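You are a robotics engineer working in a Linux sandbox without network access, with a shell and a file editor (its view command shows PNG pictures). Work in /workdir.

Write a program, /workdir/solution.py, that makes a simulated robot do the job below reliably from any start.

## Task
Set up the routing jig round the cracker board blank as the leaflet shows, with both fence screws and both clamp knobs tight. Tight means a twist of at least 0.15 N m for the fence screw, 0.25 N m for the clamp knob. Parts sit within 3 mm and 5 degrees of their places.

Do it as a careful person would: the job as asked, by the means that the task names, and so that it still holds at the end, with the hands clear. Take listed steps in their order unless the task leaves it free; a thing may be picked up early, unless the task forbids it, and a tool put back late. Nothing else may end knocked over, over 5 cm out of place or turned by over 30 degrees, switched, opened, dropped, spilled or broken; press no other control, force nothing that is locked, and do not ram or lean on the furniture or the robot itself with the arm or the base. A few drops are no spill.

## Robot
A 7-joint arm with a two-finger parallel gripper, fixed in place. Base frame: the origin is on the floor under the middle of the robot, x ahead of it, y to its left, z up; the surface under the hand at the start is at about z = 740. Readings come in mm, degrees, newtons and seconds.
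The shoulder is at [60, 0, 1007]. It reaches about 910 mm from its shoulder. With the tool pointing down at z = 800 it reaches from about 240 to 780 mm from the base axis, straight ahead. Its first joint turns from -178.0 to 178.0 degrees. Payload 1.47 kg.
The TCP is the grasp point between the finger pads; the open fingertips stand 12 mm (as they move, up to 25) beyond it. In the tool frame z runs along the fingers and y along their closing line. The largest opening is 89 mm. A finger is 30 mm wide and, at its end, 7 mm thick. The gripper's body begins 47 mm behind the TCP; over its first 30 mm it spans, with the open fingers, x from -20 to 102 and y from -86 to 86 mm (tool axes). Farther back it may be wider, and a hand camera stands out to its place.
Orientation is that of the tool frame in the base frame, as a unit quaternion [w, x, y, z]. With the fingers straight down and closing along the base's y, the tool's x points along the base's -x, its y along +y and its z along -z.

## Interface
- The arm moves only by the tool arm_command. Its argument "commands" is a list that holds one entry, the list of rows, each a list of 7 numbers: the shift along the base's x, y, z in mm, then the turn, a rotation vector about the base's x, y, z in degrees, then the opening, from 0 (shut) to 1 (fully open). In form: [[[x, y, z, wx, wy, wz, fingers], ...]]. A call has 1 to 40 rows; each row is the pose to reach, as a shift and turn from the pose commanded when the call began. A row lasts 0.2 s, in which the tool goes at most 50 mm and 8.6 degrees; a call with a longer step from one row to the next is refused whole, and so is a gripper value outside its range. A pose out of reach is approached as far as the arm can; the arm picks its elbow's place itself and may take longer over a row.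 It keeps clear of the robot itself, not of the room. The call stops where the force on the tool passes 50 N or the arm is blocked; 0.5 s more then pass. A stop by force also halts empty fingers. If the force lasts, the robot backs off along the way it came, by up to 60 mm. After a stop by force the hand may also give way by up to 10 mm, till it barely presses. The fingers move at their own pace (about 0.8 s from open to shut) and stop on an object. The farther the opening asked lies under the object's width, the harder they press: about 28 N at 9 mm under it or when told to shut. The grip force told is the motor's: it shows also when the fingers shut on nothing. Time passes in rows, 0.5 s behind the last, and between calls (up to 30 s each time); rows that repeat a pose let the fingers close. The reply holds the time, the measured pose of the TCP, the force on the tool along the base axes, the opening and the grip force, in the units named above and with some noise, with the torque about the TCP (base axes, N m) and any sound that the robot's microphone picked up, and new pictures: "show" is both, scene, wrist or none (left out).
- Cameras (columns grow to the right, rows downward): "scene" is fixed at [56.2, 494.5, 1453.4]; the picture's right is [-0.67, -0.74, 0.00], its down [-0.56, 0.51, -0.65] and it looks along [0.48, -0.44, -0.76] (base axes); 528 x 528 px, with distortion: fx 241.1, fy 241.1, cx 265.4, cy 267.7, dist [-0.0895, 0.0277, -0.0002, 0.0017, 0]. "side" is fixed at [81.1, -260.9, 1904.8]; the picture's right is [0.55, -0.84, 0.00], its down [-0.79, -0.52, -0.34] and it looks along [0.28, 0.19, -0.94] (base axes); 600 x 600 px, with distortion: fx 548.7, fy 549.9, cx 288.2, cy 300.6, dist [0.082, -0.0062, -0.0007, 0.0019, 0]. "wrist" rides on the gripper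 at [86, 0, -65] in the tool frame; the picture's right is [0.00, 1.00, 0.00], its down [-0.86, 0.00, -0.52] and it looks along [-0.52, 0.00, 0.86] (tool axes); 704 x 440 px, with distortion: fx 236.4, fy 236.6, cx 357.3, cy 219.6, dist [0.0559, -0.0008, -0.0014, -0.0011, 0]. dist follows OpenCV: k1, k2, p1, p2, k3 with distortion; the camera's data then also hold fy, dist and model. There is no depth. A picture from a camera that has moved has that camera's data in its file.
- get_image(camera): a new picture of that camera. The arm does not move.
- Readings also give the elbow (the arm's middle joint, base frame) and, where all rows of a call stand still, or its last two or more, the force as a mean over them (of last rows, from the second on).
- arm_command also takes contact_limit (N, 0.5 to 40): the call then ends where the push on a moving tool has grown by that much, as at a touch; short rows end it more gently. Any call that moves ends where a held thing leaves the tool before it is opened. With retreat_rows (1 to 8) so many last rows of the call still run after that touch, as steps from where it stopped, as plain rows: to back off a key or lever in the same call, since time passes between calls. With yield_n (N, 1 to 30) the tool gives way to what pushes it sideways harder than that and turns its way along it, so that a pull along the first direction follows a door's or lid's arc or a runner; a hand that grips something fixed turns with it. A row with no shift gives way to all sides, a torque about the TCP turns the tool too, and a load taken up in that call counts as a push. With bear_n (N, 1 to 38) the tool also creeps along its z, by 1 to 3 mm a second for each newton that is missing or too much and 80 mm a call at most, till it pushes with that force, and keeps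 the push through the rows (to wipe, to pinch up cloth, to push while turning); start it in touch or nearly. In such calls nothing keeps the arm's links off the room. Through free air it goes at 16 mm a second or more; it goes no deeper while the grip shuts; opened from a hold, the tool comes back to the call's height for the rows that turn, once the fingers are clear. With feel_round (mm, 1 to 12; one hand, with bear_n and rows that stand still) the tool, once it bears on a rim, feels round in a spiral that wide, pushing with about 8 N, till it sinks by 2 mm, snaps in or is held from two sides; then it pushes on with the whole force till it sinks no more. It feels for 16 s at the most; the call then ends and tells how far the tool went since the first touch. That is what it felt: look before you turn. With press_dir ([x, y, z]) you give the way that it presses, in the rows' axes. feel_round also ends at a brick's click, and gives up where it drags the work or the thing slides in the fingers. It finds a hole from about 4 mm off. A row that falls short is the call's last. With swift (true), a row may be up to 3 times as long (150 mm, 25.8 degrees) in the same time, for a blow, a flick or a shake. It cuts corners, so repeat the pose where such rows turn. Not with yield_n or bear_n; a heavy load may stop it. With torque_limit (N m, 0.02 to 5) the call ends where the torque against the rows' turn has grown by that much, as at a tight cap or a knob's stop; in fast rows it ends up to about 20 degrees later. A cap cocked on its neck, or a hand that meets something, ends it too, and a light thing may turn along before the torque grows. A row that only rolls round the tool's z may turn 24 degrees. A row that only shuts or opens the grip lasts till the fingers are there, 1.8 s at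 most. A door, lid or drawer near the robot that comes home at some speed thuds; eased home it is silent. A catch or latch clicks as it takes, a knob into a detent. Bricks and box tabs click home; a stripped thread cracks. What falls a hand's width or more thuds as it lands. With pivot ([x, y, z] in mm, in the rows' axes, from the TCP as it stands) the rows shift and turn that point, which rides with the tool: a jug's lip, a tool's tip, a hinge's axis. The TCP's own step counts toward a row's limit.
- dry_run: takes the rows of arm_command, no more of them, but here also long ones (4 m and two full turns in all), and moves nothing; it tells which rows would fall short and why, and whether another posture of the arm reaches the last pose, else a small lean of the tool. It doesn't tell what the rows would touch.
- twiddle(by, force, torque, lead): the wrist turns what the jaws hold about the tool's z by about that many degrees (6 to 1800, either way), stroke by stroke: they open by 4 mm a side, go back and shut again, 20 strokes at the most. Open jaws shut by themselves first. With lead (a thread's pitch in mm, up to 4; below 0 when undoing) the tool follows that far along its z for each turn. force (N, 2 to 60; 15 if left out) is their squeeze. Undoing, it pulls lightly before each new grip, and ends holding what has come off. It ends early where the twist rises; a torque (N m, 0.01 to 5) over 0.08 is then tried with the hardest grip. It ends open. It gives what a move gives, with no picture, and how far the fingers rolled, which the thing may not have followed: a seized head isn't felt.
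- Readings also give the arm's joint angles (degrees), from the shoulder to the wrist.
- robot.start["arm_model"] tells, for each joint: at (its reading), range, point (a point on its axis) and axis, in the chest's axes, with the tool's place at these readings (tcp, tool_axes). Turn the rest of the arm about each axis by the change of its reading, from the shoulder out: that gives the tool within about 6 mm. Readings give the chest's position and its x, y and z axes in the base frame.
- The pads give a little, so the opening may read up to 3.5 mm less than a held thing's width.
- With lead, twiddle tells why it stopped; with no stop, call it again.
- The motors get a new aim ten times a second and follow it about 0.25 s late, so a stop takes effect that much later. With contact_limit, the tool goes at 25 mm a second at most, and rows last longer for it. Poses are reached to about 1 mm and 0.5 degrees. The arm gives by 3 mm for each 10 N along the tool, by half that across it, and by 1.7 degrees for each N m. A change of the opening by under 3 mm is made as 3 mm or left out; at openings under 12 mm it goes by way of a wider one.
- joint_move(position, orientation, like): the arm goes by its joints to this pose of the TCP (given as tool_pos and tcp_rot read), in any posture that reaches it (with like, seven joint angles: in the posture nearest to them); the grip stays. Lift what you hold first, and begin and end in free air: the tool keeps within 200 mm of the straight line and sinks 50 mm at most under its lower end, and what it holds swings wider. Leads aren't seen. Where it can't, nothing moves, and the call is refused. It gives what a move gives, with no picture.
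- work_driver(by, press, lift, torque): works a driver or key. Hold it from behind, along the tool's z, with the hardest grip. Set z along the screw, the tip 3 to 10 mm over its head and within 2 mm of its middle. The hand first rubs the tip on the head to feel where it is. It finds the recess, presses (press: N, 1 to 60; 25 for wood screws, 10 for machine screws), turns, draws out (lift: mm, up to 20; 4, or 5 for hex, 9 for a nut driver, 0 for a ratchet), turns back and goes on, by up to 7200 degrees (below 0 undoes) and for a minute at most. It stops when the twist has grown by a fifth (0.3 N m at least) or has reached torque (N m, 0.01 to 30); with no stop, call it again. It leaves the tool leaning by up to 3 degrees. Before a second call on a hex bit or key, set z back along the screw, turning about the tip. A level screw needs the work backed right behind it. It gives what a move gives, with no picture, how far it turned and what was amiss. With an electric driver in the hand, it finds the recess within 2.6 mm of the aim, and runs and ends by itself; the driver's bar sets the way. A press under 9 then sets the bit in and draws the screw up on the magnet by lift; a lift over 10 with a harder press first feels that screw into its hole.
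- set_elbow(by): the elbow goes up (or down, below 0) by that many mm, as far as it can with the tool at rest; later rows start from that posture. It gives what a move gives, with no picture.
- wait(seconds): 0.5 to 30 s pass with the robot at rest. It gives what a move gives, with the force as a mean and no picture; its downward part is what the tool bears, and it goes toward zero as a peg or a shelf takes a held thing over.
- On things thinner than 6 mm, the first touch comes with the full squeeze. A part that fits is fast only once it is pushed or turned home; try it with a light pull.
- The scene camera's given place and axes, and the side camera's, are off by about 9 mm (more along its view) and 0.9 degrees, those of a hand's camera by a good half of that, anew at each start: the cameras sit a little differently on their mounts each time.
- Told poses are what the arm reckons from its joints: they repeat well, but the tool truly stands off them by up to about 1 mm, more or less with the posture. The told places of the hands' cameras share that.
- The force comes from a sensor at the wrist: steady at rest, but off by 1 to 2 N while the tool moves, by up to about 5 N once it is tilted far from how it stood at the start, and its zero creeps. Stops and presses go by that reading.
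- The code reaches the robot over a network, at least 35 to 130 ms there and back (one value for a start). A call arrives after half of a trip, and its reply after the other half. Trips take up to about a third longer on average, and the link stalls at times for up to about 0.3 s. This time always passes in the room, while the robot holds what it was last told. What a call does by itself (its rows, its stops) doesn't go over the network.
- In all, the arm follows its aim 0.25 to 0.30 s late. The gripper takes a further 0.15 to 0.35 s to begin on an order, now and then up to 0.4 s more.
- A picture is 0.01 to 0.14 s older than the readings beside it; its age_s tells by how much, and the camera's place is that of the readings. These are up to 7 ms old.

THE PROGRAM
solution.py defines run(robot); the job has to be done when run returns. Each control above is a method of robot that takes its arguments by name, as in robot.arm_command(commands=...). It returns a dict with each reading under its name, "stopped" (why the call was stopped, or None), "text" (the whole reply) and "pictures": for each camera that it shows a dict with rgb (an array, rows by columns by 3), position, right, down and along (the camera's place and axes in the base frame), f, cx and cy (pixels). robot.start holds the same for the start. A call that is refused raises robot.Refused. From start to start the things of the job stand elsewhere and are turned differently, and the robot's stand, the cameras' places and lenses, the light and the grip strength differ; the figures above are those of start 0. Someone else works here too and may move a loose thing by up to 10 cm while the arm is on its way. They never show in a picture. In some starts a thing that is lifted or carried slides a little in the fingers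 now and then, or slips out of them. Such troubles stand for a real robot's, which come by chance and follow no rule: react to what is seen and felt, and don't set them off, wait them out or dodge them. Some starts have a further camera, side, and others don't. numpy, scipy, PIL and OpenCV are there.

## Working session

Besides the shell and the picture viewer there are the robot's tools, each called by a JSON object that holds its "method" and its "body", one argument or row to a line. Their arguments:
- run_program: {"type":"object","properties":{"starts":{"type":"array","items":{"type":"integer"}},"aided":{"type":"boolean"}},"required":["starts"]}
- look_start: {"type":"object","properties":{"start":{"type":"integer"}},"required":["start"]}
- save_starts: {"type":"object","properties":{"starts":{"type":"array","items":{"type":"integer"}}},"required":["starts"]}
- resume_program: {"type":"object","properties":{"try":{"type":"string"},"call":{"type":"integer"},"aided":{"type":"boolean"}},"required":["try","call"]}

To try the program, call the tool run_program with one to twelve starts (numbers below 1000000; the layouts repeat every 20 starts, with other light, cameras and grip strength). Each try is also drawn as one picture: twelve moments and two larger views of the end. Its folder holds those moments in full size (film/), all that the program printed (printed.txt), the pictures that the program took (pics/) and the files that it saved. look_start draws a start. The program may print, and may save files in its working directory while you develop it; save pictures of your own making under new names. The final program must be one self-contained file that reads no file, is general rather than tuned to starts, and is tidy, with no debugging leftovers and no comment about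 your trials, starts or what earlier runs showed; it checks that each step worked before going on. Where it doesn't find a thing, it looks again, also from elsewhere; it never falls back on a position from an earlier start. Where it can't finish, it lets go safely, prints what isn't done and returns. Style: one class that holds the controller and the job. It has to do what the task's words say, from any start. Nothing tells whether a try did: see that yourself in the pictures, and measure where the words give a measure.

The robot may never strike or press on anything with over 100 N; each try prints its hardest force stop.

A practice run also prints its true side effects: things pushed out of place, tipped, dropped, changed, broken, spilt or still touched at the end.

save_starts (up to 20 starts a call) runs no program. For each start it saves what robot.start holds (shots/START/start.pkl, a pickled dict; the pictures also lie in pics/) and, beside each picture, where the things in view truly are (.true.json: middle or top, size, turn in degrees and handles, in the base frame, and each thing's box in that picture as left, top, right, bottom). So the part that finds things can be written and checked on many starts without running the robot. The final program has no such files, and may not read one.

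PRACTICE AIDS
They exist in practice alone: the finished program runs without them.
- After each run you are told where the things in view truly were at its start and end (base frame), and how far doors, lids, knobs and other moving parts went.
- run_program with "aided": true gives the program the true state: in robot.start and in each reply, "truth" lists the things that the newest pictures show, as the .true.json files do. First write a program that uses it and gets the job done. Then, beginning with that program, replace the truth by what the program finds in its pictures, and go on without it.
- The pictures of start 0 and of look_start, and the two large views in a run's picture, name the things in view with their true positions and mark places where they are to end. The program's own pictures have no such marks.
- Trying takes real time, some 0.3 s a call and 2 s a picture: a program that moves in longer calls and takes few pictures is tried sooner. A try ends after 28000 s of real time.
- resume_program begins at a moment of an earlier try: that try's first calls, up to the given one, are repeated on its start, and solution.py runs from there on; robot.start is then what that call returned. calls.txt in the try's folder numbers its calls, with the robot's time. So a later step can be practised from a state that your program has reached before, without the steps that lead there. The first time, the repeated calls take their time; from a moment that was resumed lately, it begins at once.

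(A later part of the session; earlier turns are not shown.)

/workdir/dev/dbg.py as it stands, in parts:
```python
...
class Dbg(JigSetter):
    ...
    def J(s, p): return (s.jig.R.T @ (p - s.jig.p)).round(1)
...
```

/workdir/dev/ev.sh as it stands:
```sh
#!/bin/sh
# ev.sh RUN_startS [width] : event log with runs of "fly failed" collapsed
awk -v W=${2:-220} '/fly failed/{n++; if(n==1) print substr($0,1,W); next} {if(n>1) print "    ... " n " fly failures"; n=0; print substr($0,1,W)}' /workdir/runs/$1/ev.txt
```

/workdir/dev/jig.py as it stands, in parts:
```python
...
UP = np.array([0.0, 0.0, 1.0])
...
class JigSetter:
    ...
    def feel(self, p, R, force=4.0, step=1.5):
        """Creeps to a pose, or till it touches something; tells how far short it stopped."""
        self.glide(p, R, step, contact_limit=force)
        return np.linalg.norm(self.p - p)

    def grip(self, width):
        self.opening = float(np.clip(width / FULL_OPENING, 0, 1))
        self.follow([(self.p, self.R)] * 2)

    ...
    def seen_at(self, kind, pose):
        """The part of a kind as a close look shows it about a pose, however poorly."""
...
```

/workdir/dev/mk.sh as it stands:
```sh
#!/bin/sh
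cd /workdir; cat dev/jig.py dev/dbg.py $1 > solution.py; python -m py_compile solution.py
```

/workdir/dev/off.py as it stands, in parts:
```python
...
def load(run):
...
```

View /workdir/pics/a.png

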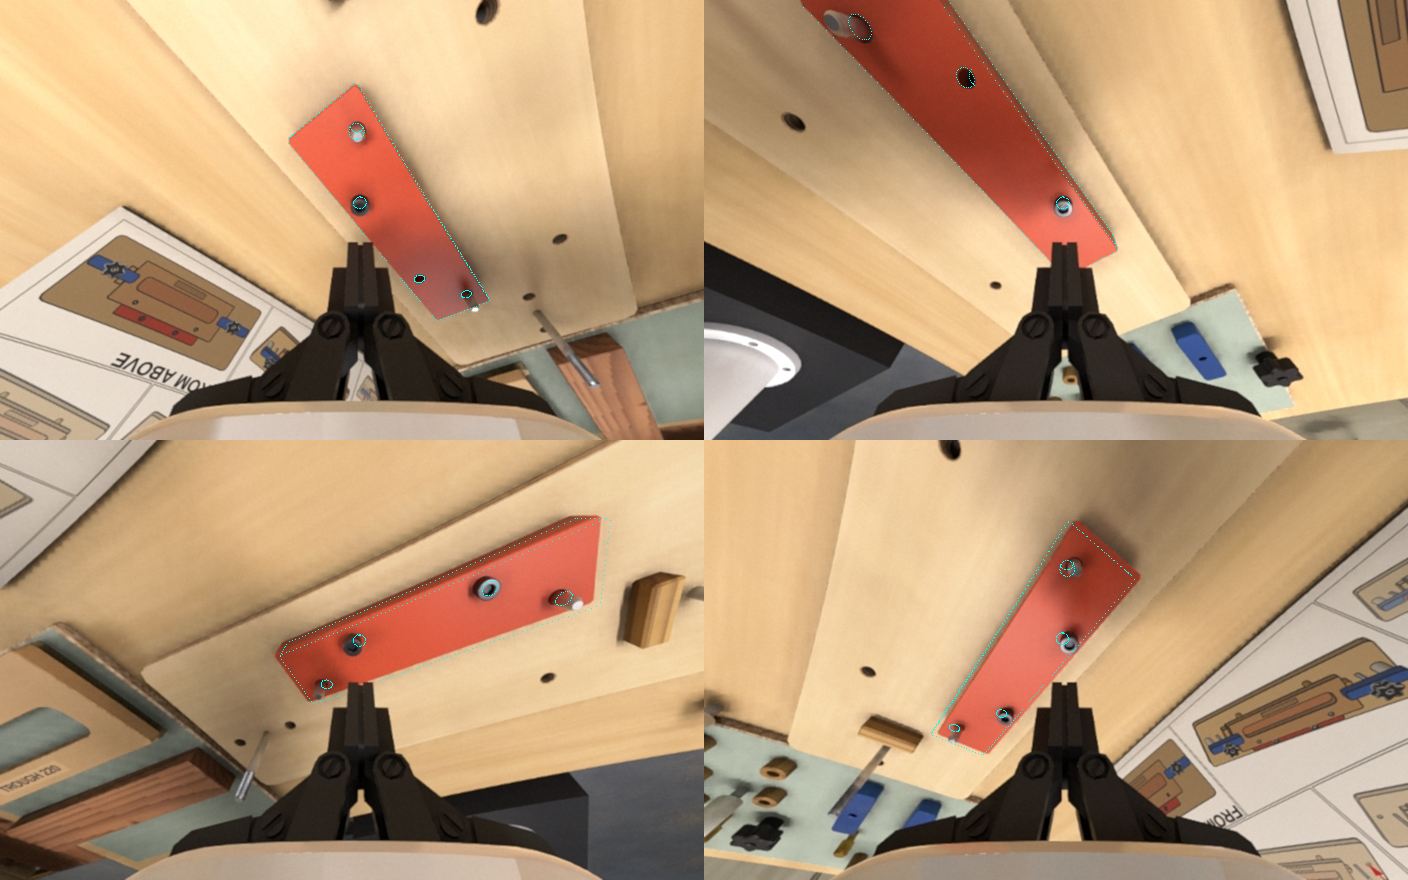

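```bash
cd /workdir; sed -n 240,289p runs/028_start601/calls.txt | tr '\n' ';'; cat > dev/x601.py <<'E'
def run(robot):
    D = pickle.load(open('/workdir/runs/028_start601/log.pkl', 'rb'))
    robot.start = {**D['start'], **robot.start}
    s = Dbg(robot); s.jig = D['jig']; s.mount = D['mount']; s.cast = D['cast']
    n, kind, pose, st = D['seens'][3]; s.things, s.floors = pickle.loads(st); s.opening = 0.0
    def T(tag):
        r = robot.get_image(camera='scene')
        print(tag, s.J(s.p), 'w', s.width, 'F', s.force, [(o['name'][-5:], o['centre']) for o in r['truth'] if o['name'][-4:] in ('base', 'crew')])
    T('start')
    s.grip(s.width + 11); T('opened')
    s.feel(s.p + 10 * UP, s.R, 12, 5); T('lifted 10')
    s.feel(s.p + 20 * UP, s.R, 12, 5); T('lifted 30')
    fly = s.fly
    def f(p, R, untangle=True):
        T('before fly'); r = fly(p, R, untangle); T('after fly'); return r
    s.fly = f
    s.seen_at(kind, pose)
E
sh dev/mk.sh dev/x601.py
```

```text
240 445.4 s arm_command;241 446.8 s joint_move;242 447.6 s arm_command;243 452.2 s joint_move;244 453.0 s arm_command;245 460.9 s joint_move;246 462.5 s arm_command;247 463.6 s arm_command;248 464.6 s arm_command;249 465.6 s arm_command;250 466.6 s arm_command;251 467.4 s arm_command;252 469.6 s arm_command;253 470.7 s arm_command;254 471.7 s arm_command;255 472.7 s arm_command;256 473.7 s arm_command;257 476.5 s arm_command;258 477.5 s arm_command;259 478.5 s arm_command;260 479.5 s arm_command;261 480.5 s arm_command;262 481.9 s arm_command;263 483.9 s arm_command;264 488.9 s arm_command;265 490.5 s arm_command;266 491.5 s arm_command;267 492.5 s arm_command;268 493.5 s arm_command;269 494.5 s arm_command;270 495.7 s arm_command;271 496.8 s arm_command;272 497.8 s arm_command;273 498.8 s arm_command;274 499.8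 s arm_command;275 501.6 s arm_command;276 502.6 s arm_command;277 503.6 s arm_command;278 506.6 s arm_command;279 507.8 s arm_command;280 509.1 s arm_command;281 509.9 s arm_command;282 512.3 s arm_command;283 513.5 s arm_command;284 514.3 s arm_command;285 515.7 s arm_command;286 518.0 s arm_command;287 519.6 s arm_command;288 521.2 s joint_move;289 522.0 s arm_command;
```

{"method": "resume_program", "body": {
  "try": "028_start601",
  "call": 284,
  "aided": true
}}

```text
start 601: the program ran to its end; ended at 525 s after 16 calls; force stops 0; side effects: none; picture: runs/029_start601/film.png
truly, at the start (base frame, mm): routing jig base middle [460.0, 5.0, 783.0], turned -90.0 degrees; drilled fence middle [318.0, 439.0, 759.0], turned 99.0 degrees; stop peg middle [298.0, -358.0, 763.0], turned 121.0 degrees; stop peg middle [468.0, -396.0, 763.0], turned 165.0 degrees; stop peg middle [329.0, -423.0, 763.0], turned -87.0 degrees; cracker board blank middle [417.0, 414.0, 759.0], turned -88.0 degrees; trough template middle [543.0, 419.0, 767.0], turned -88.0 degrees; heel post middle [301.0, -227.0, 763.0], turned -56.0 degrees; hold-down bar middle [455.0, -315.0, 757.0], turned -90.0 degrees; heel post middle [339.0, -349.0, 772.0], turned 58.0 degrees; hold-down bar middle [530.0, -315.0, 757.0], turned -90.0 degrees; fence screw middle [410.0, -494.0, 754.0], turned -137.0 degrees; fence screw middle [422.0, -523.0, 754.0], turned -57.0 degrees; clamp knob middle [375.0, -415.0, 762.0], turned -90.0 degrees; clamp knob middle [593.0, -379.0, 762.0], turned 33.0 degrees; second routing jig parts board middle [435.0, -390.0, 764.0], turned -90.0 degrees
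truly, at the end (base frame, mm): routing jig base middle [460.0, 5.0, 783.0], turned -90.0 degrees; drilled fence middle [504.0, 5.0, 770.0], turned -90.0 degrees; stop peg middle [298.0, -358.0, 763.0], turned 121.0 degrees; stop peg middle [468.0, -396.0, 763.0], turned 165.0 degrees; stop peg middle [329.0, -423.0, 763.0], turned -87.0 degrees; cracker board blank middle [417.0, 414.0, 759.0], turned -88.0 degrees; trough template middle [543.0, 419.0, 767.0], turned -88.0 degrees; heel post middle [301.0, -227.0, 763.0], turned -56.0 degrees; hold-down bar middle [455.0, -315.0, 757.0], turned -90.0 degrees; heel post middle [339.0, -349.0, 772.0], turned 58.0 degrees; hold-down bar middle [530.0, -315.0, 757.0], turned -90.0 degrees; fence screw middle [517.0, -40.0, 771.0], turned -88.0 degrees; fence screw middle [517.0, 50.0, 776.0], turned -8.0 degrees; clamp knob middle [375.0, -415.0, 762.0], turned -90.0 degrees; clamp knob middle [593.0, -379.0, 762.0], turned 33.0 degrees; leaflet middle [763.0, 84.0, 873.0], turned -83.0 degrees
start [-47.3  73.7  48.9] w 12.9 F [-0.1 -0.2 -0.1] [(' base', [460.0, 5.0, 783.0]), ('screw', [517.0, -40.0, 771.0]), ('screw', [518.0, 50.0, 779.0])]
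opened [-47.3  73.6  48.9] w 23.9 F [-0.1 -0.1  0. ] [(' base', [460.0, 5.0, 783.0]), ('screw', [517.0, -40.0, 771.0]), ('screw', [517.0, 50.0, 776.0])]
lifted 10 [-47.3  73.5  59.2] w 23.9 F [-0.1 -0.1  0. ] [(' base', [460.0, 5.0, 783.0]), ('screw', [517.0, -40.0, 771.0]), ('screw', [517.0, 50.0, 776.0])]
lifted 30 [-47.3  73.7  79.1] w 23.9 F [-0.1 -0.1  0.1] [(' base', [460.0, 5.0, 783.0]), ('screw', [517.0, -40.0, 771.0]), ('screw', [517.0, 50.0, 776.0])]
before fly [-47.2  73.7  78.9] w 0.0 F [-0.1 -0.1  0. ] [(' base', [460.0, 5.0, 783.0]), ('screw', [517.0, -40.0, 771.0]), ('screw', [517.0, 50.0, 776.0])]
after fly [-48.6  48.4 102.2] w 0.0 F [0.1 0.  0.1] [(' base', [460.0, 5.0, 783.0]), ('screw', [517.0, -40.0, 771.0]), ('screw', [517.0, 50.0, 776.0])]
before fly [-48.6  48.5 102. ] w 0.0 F [0.  0.  0.2] [(' base', [460.0, 5.0, 783.0]), ('screw', [517.0, -40.0, 771.0]), ('screw', [517.0, 50.0, 776.0])]
after fly [-37.7  62.4 102.4] w 0.0 F [ 0.   0.  -0.2] [(' base', [460.0, 5.0, 783.0]), ('screw', [517.0, -40.0, 771.0]), ('screw', [517.0, 50.0, 776.0])]
```

```bash
cd /workdir; cp dev/jig_v8.py solution.py; grep -h recheck runs/028_*/ev.txt | grep -v "^$" | cut -c1-60 | tr '\n' ';'; echo; sh dev/ev.sh 028_start619 330 | sed -n 9,22p;  sh dev/ev.sh 028_start619 200 | sed -n 23,100p | grep -n "gauge\|recheck\|insert\|walls\|STOP\|take\|holder\|drive" | head -50
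```

```text
#430 779s   recheck 51 [ 0.1  0.1 -3.3];#437 788s   recheck 51 [ 0.3  0.3 -2.4];#547 959s   recheck 63 [ 0.1  0.  -3.1];#425 765s   recheck 50 [0.3 0.2 0. ];#465 871s   recheck 54 [0. 0. 0.];#389 675s   recheck 46 [-0.1  0.  -2.6];#596 1099s   recheck 80 [ 0.2 -0.2  0. ];#431 796s   recheck 50 [ 0.2  0.1 -2.5];#270 495s   recheck 48 [ 0.2  3.  -0.1];#274 505s   recheck 50 [ 0.   3.  -0.1];#278 514s   recheck 52 [ 0.2  3.  -0.1];#352 615s   recheck 54 [ 0.2  3.1 -0.1];#356 624s   recheck 56 [ 0.1  3.  -0.1];#360 633s   recheck 58 [ 0.1 -0.1  0. ];#462 826s   recheck 70 [-1.8  2.9  0.5];#466 837s   recheck 72 [-0.1 -0.2  0.1];
#95 185s  inspect 2 screw 0.80 [ 436.7 -166.7   -5.4] t83 y-152.0 
#95 185s   take cost 15.1 tilt 20 wr -101 open 29/13 load [-23.6  -0.   28.6] drop 0.0 gap 1.0 -> tilt -63 wr -47 [45. 57. 16.]
#109 209s   gripped 11.6 off [-0.5 -0.3  3. ] F [-0.1 -0.4  2. ]
#136 249s    STOP stopped in row 13: the force on the tool passed its limit at 50 N (the readings are from after the stop); the commanded pose is now the measured one [-2.2  6.7 -0.1]
#141 254s   insert False [-0.1 -0.3 20.3][-1 -1 3] [-0.3 -1.2 17.6][-0 0 0] [-0.3 -1.2 17.6][0 -0 -0] [-7.3 -1.5 2.5][-4 -1 2] [-7.9 -0.6 1.1][-4 -3 7]
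#142 255s    STOP stopped in row 3: the held thing left the tool; the commanded pose is now the measured one [-0.6  0.4 -0.4]
#142 255s   LOST screw [25.9 49.  62.7]
#150 270s   scan 3 [39.5 54.6  0. ] (200, 200) screw:0.48,0.45
#155 279s  seen_at 1 screw 0.55 [45.8 57.3 15.5] t1 y-1.3  miss [ 0.8  0.3 -0.5]
#216 388s   spin True 0.01 [-289 w13.3>13.3 T0.02] 0.00 [-300 w13.3>13.3 T0.06] 0.01 [-300 w13.3>13.3 T0.02] 0.00 [-300 w13.3>13.3 T0.01] 0.01 [-301 w13.3>13.3 T0.10] -0.01 [-301 w13.3>12.8 T0.16]
#222 400s  seen_at 2 screw 0.52 [45.  57.1 10.3] t2 y-0.9  miss [-0.   0.1 -0.7]
#222 400s == screw [-45.  57.  16.] 709s real
#230 413s  inspect 4 screw 0.71 [469.3  81.4  -5.4] t83 y-49.0 
#230 413s  NO PLAN 0
6:#251 455s   take cost 5.9 tilt 30 wr 141 open 36/20 load [-3.  0.  9.] drop 0.0 gap 20.0 -> tilt 30 wr 101 [-45.  57.  87.]
8:#268 491s   gauge 47 c [-2.4  0.   9.6] [-2.9  0.   8.6] tip [-2.9  0.   8.6] []
9:#270 495s   recheck 48 [ 0.2  3.  -0.1]
10:#272 500s   gauge 49 c [-5.3  0.  18.1] [-0.   0.   0.2] tip [0.2 0.  0.1] []
11:#274 505s   recheck 50 [ 0.   3.  -0.1]
12:#276 509s   gauge 51 c [-5.3  0.  18.4] [-0.2  0.   0.1] tip [-0.1  0.   0.1] []
13:#278 514s   recheck 52 [ 0.2  3.  -0.1]
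14:#347 604s   insert False [-0.1 0.2 13.2][0 -1 3] [0.3 -0.7 13.6][0 0 3] [-0.2 0.6 13.2][-0 -1 3] [-1.2 0.5 13.3][0 -0 3] [0.6 -0 13.2][0 -0 3] [-1.4 1 13.2][-0 -1 3] [-0.5 -1 13.4][-0 0 3]
15:#350 610s   gauge 53 c [-5.4  0.  18.5] [-0.   0.   0.2] tip [0.1 0.  0.2] []
16:#352 615s   recheck 54 [ 0.2  3.1 -0.1]
17:#354 619s   gauge 55 c [-5.5  0.  18.7] [-0.1  0.   0.1] tip [-0.   0.   0.1] []
18:#356 624s   recheck 56 [ 0.1  3.  -0.1]
19:#358 628s   gauge 57 c [-5.5  0.  18.8] [ 3.9  0.  -6.6] tip [-2.6  0.  -3.1] []
20:#360 633s   recheck 58 [ 0.1 -0.1  0. ]
21:#384 667s   insert True [0.7 0.5 17.9][3 -0 3] [1.2 0.4 10.9][2 -0 0] [1.2 0.4 10.9][2 -0 0] [1.5 -0.3 -0.4][1 0 -0]
22:#396 681s   walls True ['2.4 [-0.4  0.3 -1.1]', '0.5 [ 1.3 -0.4 -0.3]', '2.9 [ 2.  -1.1  0.4]']
25:#410 709s   take cost 32.6 tilt -30 wr 27 open 23/7 load [-15.2   0.   19.4] drop 0.0 gap 1.0 -> tilt -30 wr 42 [  0. -55.   6.]
29:#443 786s   take cost 5.8 tilt 30 wr 101 open 36/20 load [-3. -0.  9.] drop 0.0 gap 20.0 -> tilt 29 wr 142 [475.  35.  76.]
31:#460 819s   gauge 69 c [-3.3 -0.   8.7] [-2.   0.   7.8] tip [-1.3  0.   7.4] []
32:#462 826s   recheck 70 [-1.8  2.9  0.5]
33:#464 831s   gauge 71 c [-5.3 -0.  16.5] [ 3.7  0.  -5. ] tip [-1.4  0.  -2.3] []
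34:#466 837s   recheck 72 [-0.1 -0.2  0.1]
35:#485 865s   insert True [-0.1 -0.2 30.1][1 0 0] [-0.1 -0.2 30.1][1 -0 0] [0.3 0.2 -0.2][0 0 0]
36:#500 882s   walls True ['0.5 [ 0.1  0.9 -1.3]', '1.5 [ 1.2  0.2 -0.7]', '1.2 [-2.6  0.6  0. ]']
39:#516 914s   take cost 17.2 tilt 20 wr -141 open 29/13 load [-7.6 -0.  28.6] drop 10.2 gap 1.3 -> tilt -63 wr -92 [-45.  57.  16.]
41:#557 972s   insert True [-0.3 -0.3 16.9][-0 -0 0] [-0.3 -0.3 16.9][0 -0 0] [0 -0.1 9.5][0 0 1]
46:#635 1109s   take cost 5.9 tilt 30 wr 141 open 36/20 load [-3.  0.  9.] drop 0.0 gap 20.0 -> tilt 30 wr 142 [475.  35.  76.]
48:#650 1138s   drive (45, 57, 11) arc 25 tilt 30
49:#652 1143s   gauge 87 c [-2.2  0.   8.3] [7.3 0.  8.3] tip [ 3.6  0.  10.3] []
50:#695 1227s   gauge 88 c [ 5.1  0.  16.6] [1.9 0.  3.4] tip [-2.4  0.   5.4] []
51:#735 1308s   gauge 89 c [ 7.  0. 20.] [ 0.1  0.  -0. ] tip [ 0.  0. -0.] []
52:#778 1393s   gauge 90 c [ 7.  0. 20.] [0.2 0.  0.1] tip [0.3 0.  0. ] []
53:#810 1457s    STOP stopped in row 15: the torque grew by the amount asked; the commanded pose is now the measured one [ 0.9 -0.8 -0.7]
54:#820 1469s   drive True 0.04 [-0.6 0.2 0.6]>[-0.7 -0.2 0.4]-71 0.04 [-1. -0.2 0.6]>[-1.7 0.  0.4]-72 0.04 [1. -1.6 3.5]>[0. -1.4 3.5]-72 0.04 [0.7 1.6 3.3]>[0.8 2.6 3.5]-72 0.05 [0. -1.9 3.4]>[0.9 -1.
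55:#820 1469s   drive (-45, 57, 11) arc 25 tilt 24
56:#822 1472s   gauge 91 c [ 7.2  0.  20. ] [ 0.1  0.  -0. ] tip [0. 0. 0.] []
57:#830 1488s    STOP stopped in row 19: the torque grew by the amount asked; the commanded pose is now the measured one [-0.2 -0.2  0.2]
58:#838 1498s   drive True 0.01 [-0.3 -0.1 3.7]>[-0.6 1.2 -0.8]-66! 0.11 0.56 0.54
59:#840 1501s   gauge 92 c [ 7.3  0.  20. ] [1.6 0.  3.7] tip [-0.2  0.   4.5] []
61:#842 1504s   gauge 93 c [ 8.9  0.  23.7] [-0.  0. -0.] tip [-0.2  0.   0.1] []
63:#844 1508s   gauge 94 c [ 8.8  0.  23.7] [-0.1  0.  -0. ] tip [-0.2  0.   0. ] []
69:#872 1571s   holder 101 [0. 0. 0.] 0.00
72:#879 1584s   take cost 24.8 tilt 30 wr 96 open 83/76 load [ 6.   0.  11.2] drop 0.0 gap 0.9 -> tilt -60 wr 52 [475.  35.  76.]
74:#898 1618s   gauge False c [ 6.1  0.  11.1] [0. 0. 0.] tip [0. 0. 0.] []
75:#923 1658s   insert True [0 -0.2 40.3][1 -1 0] [0.1 -0.3 31.1][0 0 0] [0.1 -0.3 31.2][-0 0 0] [0.6 -0.3 1.5][-1 -1 5] [0.8 -0.3 1.5][-2 -2 7]
76:#938 1675s   walls True ['1.5 [-0.1  1.  -1.3]', '1.7 [ 0.  -0.8 -0.9]', '2.9 [ 0.3  0.1 -1.2]']
```

```bash
cd /workdir; sh dev/ev.sh 028_start602 200 | sed -n 18,32p; echo; sh dev/ev.sh 028_start618 200 | grep -v "^  \|Traceback" | tail -16 | head -14; echo; sh dev/ev.sh 028_start617 420 | tail -14
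```

```text
#233 451s  seen_at 2 screw 0.51 [44.1 57.  10.3] t3 y-149.5  miss [-0.9 -0.  -0.7]
#233 451s == screw [-45.  57.  16.] 746s real
#240 464s  inspect 4 screw 0.78 [ 546.3 -148.8   -8.3] t114 y147.9 
#240 464s   take cost 11.0 tilt 10 wr -83 open 18/7 load [ 8.7  0.  24.7] drop 0.0 gap 1.5 -> tilt -21 wr -81 [  0. -55.  10.]
#254 513s   take FAILED
#261 525s  inspect 5 screw 0.74 [ 546.3 -148.9   -8.7] t112 y93.6 
#261 525s   take cost 27.2 tilt -30 wr 77 open 23/7 load [-20.9   0.   19.8] drop 0.0 gap 1.0 -> tilt -1 wr 45 [  0. -55.   6.]
#278 578s   gripped 0.0 off [0.7 0.9 4. ] F [0.2 0.6 3.1]
#280 583s   take FAILED
Traceback (most recent call last):
  File "solution.py", line 2055, in run
    job(s) if 'job' in globals() else s.work()
                                      ~~~~~~^^
  File "solution.py", line 1899, in work
    self.do_step(kind, seats)

#526 945s == peg [-90.  -55.5   1. ] 1408s real
#533 958s  inspect 8 peg 0.64 [ 213.2 -156.8   -6. ] t0 y155.8 
#533 958s   take cost 0.8 tilt -0 wr -4 open 32/16 load [-0.  0. 24.] drop 1.2 gap 13.0 -> tilt -0 wr 1 [-90. -56.   1.]
#536 966s   MOVED? 63 
#536 966s   take FAILED
#543 980s   scan 10 [ 213.2 -156.8   -6. ] (160, 160) peg:0.74,0.71
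#543 980s  inspect 9 NONE for peg 0.42 [ 213.2 -156.8   -6. ] t0 y155.8 
#550 992s  inspect 11 peg 0.69 [ 179.3 -124.4   -6. ] t180 y-177.7 
#550 992s   take cost 6.2 tilt -45 wr -45 open 32/16 load [-7.4 -0.  17.4] drop 0.0 gap 3.3 -> tilt 15 wr -1 [  0. -55.  14.]
#565 1045s   gripped 16.1 off [0.6 0.3 0.1] F [ 0.6 -0.1  1.3]
#567 1052s    STOP stopped in row 16: the held thing left the tool; the commanded pose is now the measured one [ 0.5 -0.7  0.2]
#567 1052s   carry FAILED [ -0.1 -42.1  55.2] [ -0.  -42.4  54.5] 0.0
#567 1052s   LOST peg [ -0.1 -42.1  55.2]
#575 1067s   scan 12 [ -0.  -54.7   0. ] (200, 200) peg:0.71,0.68

#1303 2238s   spin True 0.00 [-258 w38.8>38.8 T0.02] 0.01 [-299 w38.8>38.8 T0.04] 0.00 [-300 w38.8>38.8 T0.04] 0.00 [-300 w38.8>38.8 T0.04] 0.00 [-300 w38.8>38.8 T0.04] -0.01 [-300 w38.8>38.8 T0.03] -0.01 [-300 w38.8>38.8 T0.04] -0.01 [-115 w38.8>38.8 T-0.09!] -0.01 0.09 0.06 0.09 0.21 0.42 0.28 0.28 0.34 0.37 0.27 0.55
#1308 2247s  seen_at 16 knob 0.74 [-174.7  -14.4   59.9] t2 y-158.5  miss [ 1.3  0.6 -1.1]
#1308 2247s == knob [176. -15.  68.] 2918s real
#1315 2261s  inspect 23 knob 0.70 [ 542.8 -126.9    2. ] t0 y42.6 
#1315 2261s   take cost 0.4 tilt -0 wr -11 open 55/39 load [-0.   0.  22.4] drop 0.0 gap 11.5 -> tilt -0 wr -10 [176. -15.  68.]
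#1325 2279s   gripped 38.8 off [0.5 0.3 0.4] F [-1.1  0.2  0. ]
#1337 2299s   insert False [0.7 0.6 15 ][0 1 2]
#1338 2301s   LOST knob [176.3 -15.  124.8]
#1346 2316s   scan 24 [176.4 -14.7   0. ] (200, 200) knob:
#1351 2328s  seen_at 17 knob 0.65 [176.4 -13.9  68. ] t2 y135.4  miss [ 0.4  1.1 -0. ]
#1428 2487s    STOP stopped in row 12: the torque grew by the amount asked; the commanded pose is now the measured one [ 0.3 -0.2  0.3]
#1444 2506s   spin True 0.00 [-260 w38.8>38.8 T0.03] 0.00 [-301 w38.8>38.8 T0.01] 0.01 [-300 w38.8>38.8 T0.02] 0.01 [-300 w38.8>38.8 T0.05] 0.01 [-300 w38.8>38.8 T0.03] 0.01 [-300 w38.8>38.8 T0.01] 0.01 [-300 w38.8>38.8 T-0.01] 0.01 [-106 w38.8>38.8 T-0.16!] -0.02 0.10 0.05 0.12 0.05 0.40 0.24 0.41
#1449 2515s  seen_at 18 knob 0.72 [176.2 -14.1  60.3] t2 y168.5  miss [ 0.2  0.9 -0.7]
#1450 2518s END 3456s real fe 3 sc> sc 3 T sc> sc 3 T NODRIVE NODRIVE ke LOST ke> ke 3 W D D ke 3 W pe 3 pe 4 pe 4 bl 3 te 3 po 5 po 3 ba 4 ba 3 kn 6 T kn NOTIN LOST T
```

```bash
cd /workdir; ls dev | head -150 | tr '\n' ' '; wc -l dev/jig.py; grep -n "    def \|^class \|^def " dev/jig.py
```

```text
__pycache__ bamap.py base.py cal.pkl cal1.py cal2.py cam.py collect.py collect2.py dbg.py ds.py e1.py e10.py e2.py e3.py e4.py e5.py e6.py e7.py e8.py e9.py e90.py ed.py ev.sh fit.pkl jig.py jig_v1.py jig_v2.py jig_v3.py jig_v4.py jig_v5.py jig_v6.py jig_v7.py jig_v7b.py jig_v8.py jig_v9.py kin.py m.py mk.sh mock.py o1.py o10.py o11.py o12.py o13.py o14.py o15.py o16.py o17.py o18.py o19.py o2.py o20.py o21.py o22.py o23.py o24.py o25.py o26.py o27.py o28.py o29.py o3.py o30.py o31.py o32.py o33.py o34.py o35.py o36.py o37.py o38.py o39.py o4.py o40.py o41.py o42.py o43.py o44.py o45.py o46.py o47.py o48.py o49.py o5.py o50.py o51.py o52.py o53.py o54.py o55.py o56.py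 o57.py o58.py o59.py o6.py o60.py o61.py o62.py o63.py o64.py o65.py o66.py o67.py o68.py o69.py o7.py o70.py o71.py o72.py o8.py o80.py o81.py o82.py o83.py o84.py o85.py o86.py o9.py off.py p1.py p2.py p3.py p4.py run_look.py show.py t1.py t2.py t3.py t4.py t5.py t6.py x1.py x601.py 1909 dev/jig.py
20:def disc(radius, x=0, y=0, lobes=0):
25:def slab(length, width, corner=0, x=0, y=0):
29:def turn(axis, angle):
33:def rotvec(matrix):
37:def rotation(vector):
41:def angle_between(first, second):
45:def wrap(angle, period=360):
49:def bearing(vector):
53:def slope(vector):
58:def ramp(value, zero, one):
62:def sample(image, pixels, mode=cv2.INTER_LINEAR):
161:def tipped(kind, angle):
166:def is_long(kind):
170:def is_lying(part):
175:class Stuck(Exception):
179:class JigSetter:
182:    def __init__(self, robot):
209:    def thing(kind, p, R, layers=None):
214:    def outline_distance(outline, x, y):
220:    def distance(self, thing, points):
234:    def solid(self, kind):
246:    def contour(self, outline):
259:        def at(shift):
266:    def facet_edges(corners):
279:    def edges(self, kind):
298:    def underside(self, kind, R):
303:    def tip(width):
307:    def finger_boxes(self, width):
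314:    def hand(self, width):
332:    def room(self, p, R, width, things, load=None):
345:    def top(self, part):
348:    def rise_over(self, part, p, R, width):
352:    def on_jig(self, x, y, z=0.0):
357:    def note(self, reply):
366:    def forward(self, joints):
378:    def attitude(yaw, tilt):
383:    def tilted(across, tilt):
388:    def wrist_turn(self, p, R):
392:    def inverse(self, p, R):
408:    def follow(self, poses, **options):
419:    def line(self, start, end, step):
432:    def glide(self, p, R=None, step=25.0, **options):
435:    def settle(self, p, R):
442:    def feel(self, p, R, force=4.0, step=1.5):
447:    def grip(self, width):
451:    def overhead(self):
455:    def routes(self, p, R):
461:        def lifted(at, axes, lift):
466:        def free(first, last):
480:    def fly(self, p, R, untangle=True):
501:    def traverse(self, p, R):
518:    def carry(self, p, R):
522:    def holding(self):
527:    def snap(self):
541:    def aim(self, view):
546:    def project(view, points):
557:    def in_picture(view, pixels):
561:    def plane(middle, R, half_length, half_width, cell):
566:    def prepare(self, view):
572:        def near(r, b, zero, one):
575:        def spread(image):
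608:    def view_pose(self, target, yaw, tilt, distance, raised=0.0):
614:    def look_at(self, target, count, wide=False, ignore=None):
631:        def doubt(poses):
635:        def way(pose):
653:    def dark_spots(self, view, grid):
660:    def match_base(self, view, height):
678:    def find_base(self):
693:    def place_base(self, base):
698:    def hole_pixel(self, view, middle, radius, search):
720:    def pattern_shift(self, view):
727:    def calibrate(self):
736:        def holes(x):
739:        def misses(x):
771:    def tint_map(self, views, tint, grid):
780:    def stencils(self, kind, tilt, cell):
796:    def patches(self, kind, views, grid, cell):
802:    def footing(self, grid, level):
810:    def propose(self, kind, views, middle, span, levels):
839:    def visible_edges(self, part, view, screens):
855:    def in_line(self, thing, view, points):
861:    def probe_edges(self, part, view, edges, silhouette, reach, twins):
890:    def refine(self, guess, views, reaches=(5, 4, 3, 2, 1.5, 1.2), slack=(8, 8, 8, 12, 12, 12), frame=None):
930:    def at_rest(part):
936:    def tumbled_keys(self, views, middle):
954:    def second_guesses(self, fit, views):
964:    def right_way_up(self, fit, views):
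972:    def measure(self, guess, views):
988:    def overlaps(self, part, other):
995:    def merit(thing):
999:    def within(self, p, middle, span):
1002:    def over_base(self, p):
1005:    def scan(self, views, middle, span, kinds):
1033:    def note_holder(self):
1044:    def loose(self, kind):
1049:    def forget(self, *gone):
1052:    def table_views(self, places, distances):
1064:    def survey(self, views):
1083:    def search_table(self, kind, closely):
1091:    def inspect(self, part):
1108:    def find(self, kind, near=None, avoid=()):
1110:        def tried(thing):
1113:        def rank(thing):
1134:    def grips(self, part, to_seat):
1171:    def hold_at(self, part, R, width, points, to_seat):
1189:        def clearance(things):
1205:    def holds(self, part, to_seat):
1227:    def crowding(self, p, R, widths, rise, part=None):
1238:    def setting(self, hold, poses, rise):
1254:    def plan(self, part, poses, to_seat):
1274:    def seat_poses(self, kind, seat):
1280:    def clearings(self, kind, R):
1289:        def gaps(things, points):
1303:    def stopovers(self, part, seats):
1319:    def open_ground(self, part, R, on_base):
1329:    def relay_goals(self, part, seats):
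1341:    def plan_relay(self, part, seats):
1354:    def has_moved(self, part):
1362:    def lower_onto(self, hold):
1376:    def take(self, part, hold, check):
1398:    def load_pose(self):
1401:    def tool_for(self, p, R):
1406:    def push(self, rest, depth=0.0):
1411:    def rings(self, *sizes):
1419:    def travel(self, goal):
1424:    def insert(self, goal, drop, probes):
1449:    def sink(self, p, R, rest):
1460:    def let_go(self, drop=0.0):
1470:    def put_down(self, goal):
1482:    def put_aside(self):
1492:    def recover(self, kind):
1504:    def feels_walls(self):
1515:    def present(self, goal):
1525:    def bring_to_seat(self, hold):
1536:    def deliver(self, hold, to_seat):
1547:    def roll(self, angle, step, lead=0.0, **options):
1556:    def twist(self):
1561:    def wind(self, torque, rest, step):
1573:    def spin(self, part, seat):
1607:    def key_arc(self, middle):
1619:    def key_bearings(self, key, view):
1626:    def sight_key(self, view):
1640:    def gauge(self):
1645:        def clear_background(x):
1655:        def slid(x):
1658:        def misses(x, slack):
1669:    def key_tip(self):
1673:    def drive(self, seat):
1710:    def in_seat(self, part, pose):
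1722:    def seen_at(self, kind, pose):
1736:    def accept(self, part, pose):
1747:    def note_homes(self):
1751:    def find_key(self):
1759:    def find_holder(self):
1770:    def stand_key(self, poses):
1774:    def relay(self, part, seats):
1782:    def make_room(self, part, seats):
1799:    def move_away(self, sighting):
1805:    def clear_seat(self, kind, pose):
1812:    def fit(self, kind, poses):
1840:    def fasten(self, kind, seat):
1857:    def tighten(self, seats):
1876:    def park(self):
1884:    def do_step(self, kind, seats):
1893:    def work(self):
1908:def run(robot):
```

```bash
cd /workdir; sed -n 1,260p dev/jig.py
```

```text
"""Set up the routing jig round the cracker board blank, in the order of the leaflet.

The hand camera finds the jig's base by its holes and is calibrated on them. Each part is
proposed by its colour, measured by fitting the edges of its model in several views, taken
with a planned grip, felt into its seat and checked there by eye. Lengths are in mm and
angles in degrees. The jig's frame has its origin in the middle of the base's top, x along
the base and y away from the robot.
"""
import itertools
from types import SimpleNamespace as Record

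import cv2
import numpy as np
from scipy import ndimage
from scipy.optimize import least_squares
from scipy.spatial import ConvexHull
from scipy.spatial.transform import Rotation


def disc(radius, x=0, y=0, lobes=0):
    """An outline as (x, y, half length, half width, corner radius, height of six lobes)."""
    return x, y, radius, radius, radius, lobes


def slab(length, width, corner=0, x=0, y=0):
    return x, y, length / 2, width / 2, corner, 0


def turn(axis, angle):
    return Rotation.from_euler(axis, angle, degrees=True).as_matrix()


def rotvec(matrix):
    return Rotation.from_matrix(matrix).as_rotvec(degrees=True)


def rotation(vector):
    return Rotation.from_rotvec(vector, degrees=True).as_matrix()


def angle_between(first, second):
    return np.linalg.norm(rotvec(first @ second.T))


def wrap(angle, period=360):
    return (angle + period / 2) % period - period / 2


def bearing(vector):
    return np.degrees(np.arctan2(vector[1], vector[0]))


def slope(vector):
    """The angle of a unit vector from the vertical."""
    return np.degrees(np.arccos(np.clip(vector[2], -1, 1)))


def ramp(value, zero, one):
    return np.clip((value - zero) / (one - zero), 0, 1)


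def sample(image, pixels, mode=cv2.INTER_LINEAR):
    values = cv2.remap(image, pixels.astype(np.float32), None, mode, borderMode=cv2.BORDER_REPLICATE)
    return values.astype(np.float32)


UP = np.array([0.0, 0.0, 1.0])
DOWNWARD = np.diag([1.0, -1.0, -1.0])
FULL_OPENING = 89.0
GRIP_TILTS = (0, -10, 10, -20, 20, -30, 30, -38, -45, -50, -55, -59, -63)
NEAR_GROUND = 2.2  # fingers that are to come this near the ground feel for it first
THREAD_PITCH = 1.25
KEY_LENGTH = 87.0  # from the middle of the hex key's handle to its tip
KEY_CORNERS = np.array([(a * x, b * y, z) for a, b in itertools.product((-1, 1), repeat=2)
                        for x, y, z in ((38, 6, -9), (34, 10, -9), (38, 6, 5), (34, 10, 5), (34, 6, 9))])

BASE_HOLES = np.array([(-210, -15, 0), (210, -15, 0), (-148.5, -15, 0), (-90, -55.5, 0),
                       (90, -55.5, 0), (-45, 57, 0), (45, 57, 0)], float)
BASE_HOLE_RADII = (5.4, 5.4, 5.4, 5.4, 5.4, 7.0, 7.0)
# The heights of the table, the parts boards, the base, the blank and the seated template.
LEVELS = (-20, -11, 0, 20, 32)
TABLE_SPAN = (620, 260)  # how far from the base's middle things may lie

# A shape is a stack of layers: (bottom, top, outline, holes...). Parts are gripped by the first.
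SHAPES = {
    "fence": [(-10, 10, slab(210, 52, 2), disc(4.5, -85, -12), disc(4.5, 85, -12),
               disc(4.5, -45, 13.5), disc(4.5, 45, 13.5))],
    "blank": [(-10, 10, slab(280, 64, 1))],
    "template": [(-6, 6, slab(280, 113, 5), slab(220, 42, 14, 0, -5.5),
                  disc(4.5, -85, 41), disc(4.5, 85, 41))],
    "bar": [(-8, 8, slab(104, 28, 5), disc(4.4))],
    "knob": [(-1, 13, disc(19.1, lobes=3.3), disc(4.3)), (-13, -1, disc(10.7), disc(4.3))],
    "post": [(-9.5, 22.5, disc(11)), (-22.5, -9.5, disc(5))],
    "peg": [(-1, 14, disc(7.7)), (-14, -1, disc(5))],
    "screw": [(9, 17, disc(6.3)), (-17, 9, disc(3.6))],
    "socket": [(-6.5, 6.5, disc(11), disc(5))],
    "key": [(-9, 5, slab(76, 20, 6)), (5, 9, slab(68, 12)), (-21, -9, disc(5.5)), (-KEY_LENGTH, -21, disc(3.2))],
    "key holder": [(0, 41, disc(10), disc(5))],
    "spacers": [(-18, -6, slab(280, 113))],
    "leaflet foot": [(0, 2, slab(420, 24))],
    "leaflet": [(0, 305, slab(440, 160, 0, 0, 75))],
    "base": [(-20, 0, slab(464, 190, 10), *(disc(5.4, x, y) for x, y, _ in BASE_HOLES))],
    "fittings": [(0, 66, disc(4, -176, -15)), (0, 66, disc(4, 176, -15)), (0, 35, disc(4, -85, 31.5)),
                 (0, 35, disc(4, 85, 31.5)), (0, 20, slab(18, 50, 0, 149.5, -15))],
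    "table": [(-60, -20, slab(3000, 3000))],
    "beside the table": [(-60, 170, slab(400, 2000, 0, -835, 0))],
}

# What is looked for: its colour, how many there are, the turn after which it looks the same
# (0 if it is round), the tilts at which it can rest, and the step of the search in yaw.
LOOKS = {
    "fence": Record(tint="red", count=1, period=360, rests=(0,), step=3),
    "blank": Record(tint="beech", count=1, period=180, rests=(0,), step=3),
    "template": Record(tint="ply", count=1, period=360, rests=(0,), step=3),
    "key": Record(tint="orange", count=1, period=180, rests=(0, 90, 180), step=10),
    "bar": Record(tint="blue", count=2, period=180, rests=(0,), step=6),
    "knob": Record(tint="dark", count=2, period=60, rests=(0, 55, 90, 180), step=12),
    "post": Record(tint="white", count=2, period=0, rests=(0, 90, 180), step=15),
    "peg": Record(tint="brass", count=3, period=0, rests=(0, 90, 180), step=20),
    "socket": Record(tint="brown", count=7, period=0, rests=(0,), step=360),
    "screw": Record(tint="dark", count=2, period=0, rests=(0, 83), step=15),
    "key holder": Record(tint="brown", count=1, period=0, rests=(0,), step=360),
    "leaflet foot": Record(tint="paper", count=1, period=180, rests=(0,), step=3),
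}
SCANNED = [kind for kind in LOOKS if kind not in ("key holder", "leaflet foot")]
SMALL_PARTS = ("screw", "peg", "post", "bar", "knob")
DOUBTFUL, SURE = 0.25, 0.42  # scores of a fit

# How a part is handled, in its own frame: the middle (y) and width of what is gripped, the
# height that the fingers must stay above once it rests in its seat, how far it travels from
# first meeting the seat to resting there, and how much of that it may fall when it is let go.
HANDLING = {
    "fence": Record(middle=0, width=52, ledge=-10, travel=35, fall=0),
    "screw": Record(middle=0, width=13, ledge=4, travel=21, fall=12),
    "peg": Record(middle=0, width=16, ledge=-1, travel=13, fall=8),
    "blank": Record(middle=0, width=64, ledge=10, travel=20, fall=13),
    "template": Record(middle=36, width=41, ledge=-6, travel=15, fall=6),
    "post": Record(middle=0, width=22, ledge=-9.5, travel=13, fall=8),
    "bar": Record(middle=0, width=28, ledge=-20, travel=34, fall=0),
    "knob": Record(middle=0, width=39, ledge=-20, travel=11, fall=0),
    "key": Record(middle=0, width=20, ledge=-40, travel=40, fall=0),
}
# Threaded parts: how far they sink while they are turned home, how far above their middle the
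# fingertips stay when they are home, and the twist to end on in N m.
THREADS = {"screw": Record(sink=5, tips=10.3, torque=0.26), "knob": Record(sink=7, tips=-4, torque=0.39)}
PRESSING = {"bear_n": 4.5, "press_dir": [0, 0, -1]}  # how the key bears on a screw

# The leaflet's steps: the kind of part and where the middle of each ends, in the jig's frame.
STEPS = [
    ("fence", [(0, 43.5, 10)]),
    ("screw", [(45, 57, 11), (-45, 57, 11)]),
    ("peg", [(-148.5, -15, 1), (-90, -55.5, 1), (90, -55.5, 1)]),
    ("blank", [(0, -15, 10)]),
    ("template", [(0, -9.5, 26)]),
    ("post", [(-210, -15, 9.5), (210, -15, 9.5)]),
    ("bar", [(-176, -15, 40), (176, -15, 40)]),
    ("knob", [(-176, -15, 61), (176, -15, 61)]),
]


def tipped(kind, angle):
    """The turn by which a part falls over."""
    return turn("x" if kind == "key" else "y", angle)


def is_long(kind):
    return SHAPES[kind][0][2][2] > 60


def is_lying(part):
    """Whether a round part lies on its side, more or less."""
    return LOOKS[part.kind].period == 0 and abs(part.R[2, 2]) < 0.7


class Stuck(Exception):
    """The job cannot go on."""


class JigSetter:
    """The controller of the arm and the job that it does."""

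    def __init__(self, robot):
        self.robot = robot
        self.note(robot.start)
        self.opening = min(self.width / FULL_OPENING, 1.0)
        model, chest = robot.start["arm_model"], np.array(robot.start["chest position"])
        axes = np.array(model["axis"], float)
        self.arm = Record(at=np.array(model["at"]), range=np.array(model["range"]),
                          points=np.array(model["point"]) + chest,
                          axes=axes / np.linalg.norm(axes, axis=1, keepdims=True),
                          tcp=np.array(model["tcp"]) + chest, R=np.array(model["tool_axes"]).T)
        self.shoulder = self.arm.points[1]
        self.mount = np.zeros(6)  # the hand camera's shift and turn from its told place
        self.cast = None          # the colour of the base, which other colours are judged by
        self.jig = None           # the base, whose pose is the jig's frame
        self.floors = []          # surfaces that things lie on
        self.things = []          # everything else that stands about
        self.held = None          # the part in the hand, posed in the tool's frame
        self.gripped = 0.0        # the opening at which the fingers closed on that part
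        self.homes = None         # the poses of the hex key in its holder
        self.dead_ends = []       # sightings that a close look did not bear out
        self.bad_holds = []       # grips that did not bring their part to its goal
        self.dice = np.random.default_rng(0)
        self.cache = {}

    # ------------------------------------------------------------------ shapes

    @staticmethod
    def thing(kind, p, R, layers=None):
        return Record(kind=kind, p=np.array(p, float), R=R, layers=layers or SHAPES[kind],
                      seated=False, score=0.0, evidence=0.0, fresh=True)

    @staticmethod
    def outline_distance(outline, x, y):
        cx, cy, length, width, corner, lobes = outline
        u, v = abs(x - cx) - length + corner, abs(y - cy) - width + corner
        d = np.hypot(np.maximum(u, 0), np.maximum(v, 0)) + np.minimum(np.maximum(u, v), 0) - corner
        return d + lobes * np.cos(6 * np.arctan2(y, x)) if lobes else d

    def distance(self, thing, points):
        """The signed distance of points from a thing."""
        local = (points - thing.p) @ thing.R
        x, y, z = local[..., 0], local[..., 1], local[..., 2]
        nearest = np.inf
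        for bottom, top, outline, *holes in thing.layers:
            side = self.outline_distance(outline, x, y)
            for hole in holes:
                side = np.maximum(side, -self.outline_distance(hole, x, y))
            face = np.maximum(bottom - z, z - top)
            outside = np.hypot(np.maximum(side, 0), np.maximum(face, 0))
            nearest = np.minimum(nearest, outside + np.minimum(np.maximum(side, face), 0))
        return nearest

    def solid(self, kind):
        """Points that fill a part, in its own frame."""
        if ("solid", kind) not in self.cache:
            layers = SHAPES[kind]
            length, width = (layers[0][2][i] + layers[0][2][5] for i in (2, 3))
            step = np.clip(length / 30, 1, 2.5)
            spans = (-length, length), (-width, width), (layers[-1][0], max(layer[1] for layer in layers))
            axes = [np.linspace(a, b, int((b - a) / step) + 2) for a, b in spans]
            grid = np.stack(np.meshgrid(*axes), -1).reshape(-1, 3)
            self.cache["solid", kind] = grid[self.distance(self.thing(kind, 0, np.eye(3)), grid) < 0.1]
        return self.cache["solid", kind]

    def contour(self, outline):
        """Evenly spaced points on an outline, and its outward normals at and between them."""
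        rays = np.exp(1j * np.linspace(0, 2 * np.pi, 4000))
        middle = complex(*outline[:2])
        inner, outer = np.zeros(4000), np.full(4000, outline[2] + outline[3] + 5.0)
        for _ in range(18):
            radius = (inner + outer) / 2
            line = middle + radius * rays
            outside = self.outline_distance(outline, line.real, line.imag) > 0
            inner, outer = np.where(outside, inner, radius), np.where(outside, radius, outer)
        run = np.r_[0, np.cumsum(abs(np.diff(line)))]
        count = int(run[-1] / np.clip(outline[2] / 25, 1, 3))

        def at(shift):
            return np.interp((np.arange(count) + shift) * run[-1] / count, run, line, period=run[-1])
```

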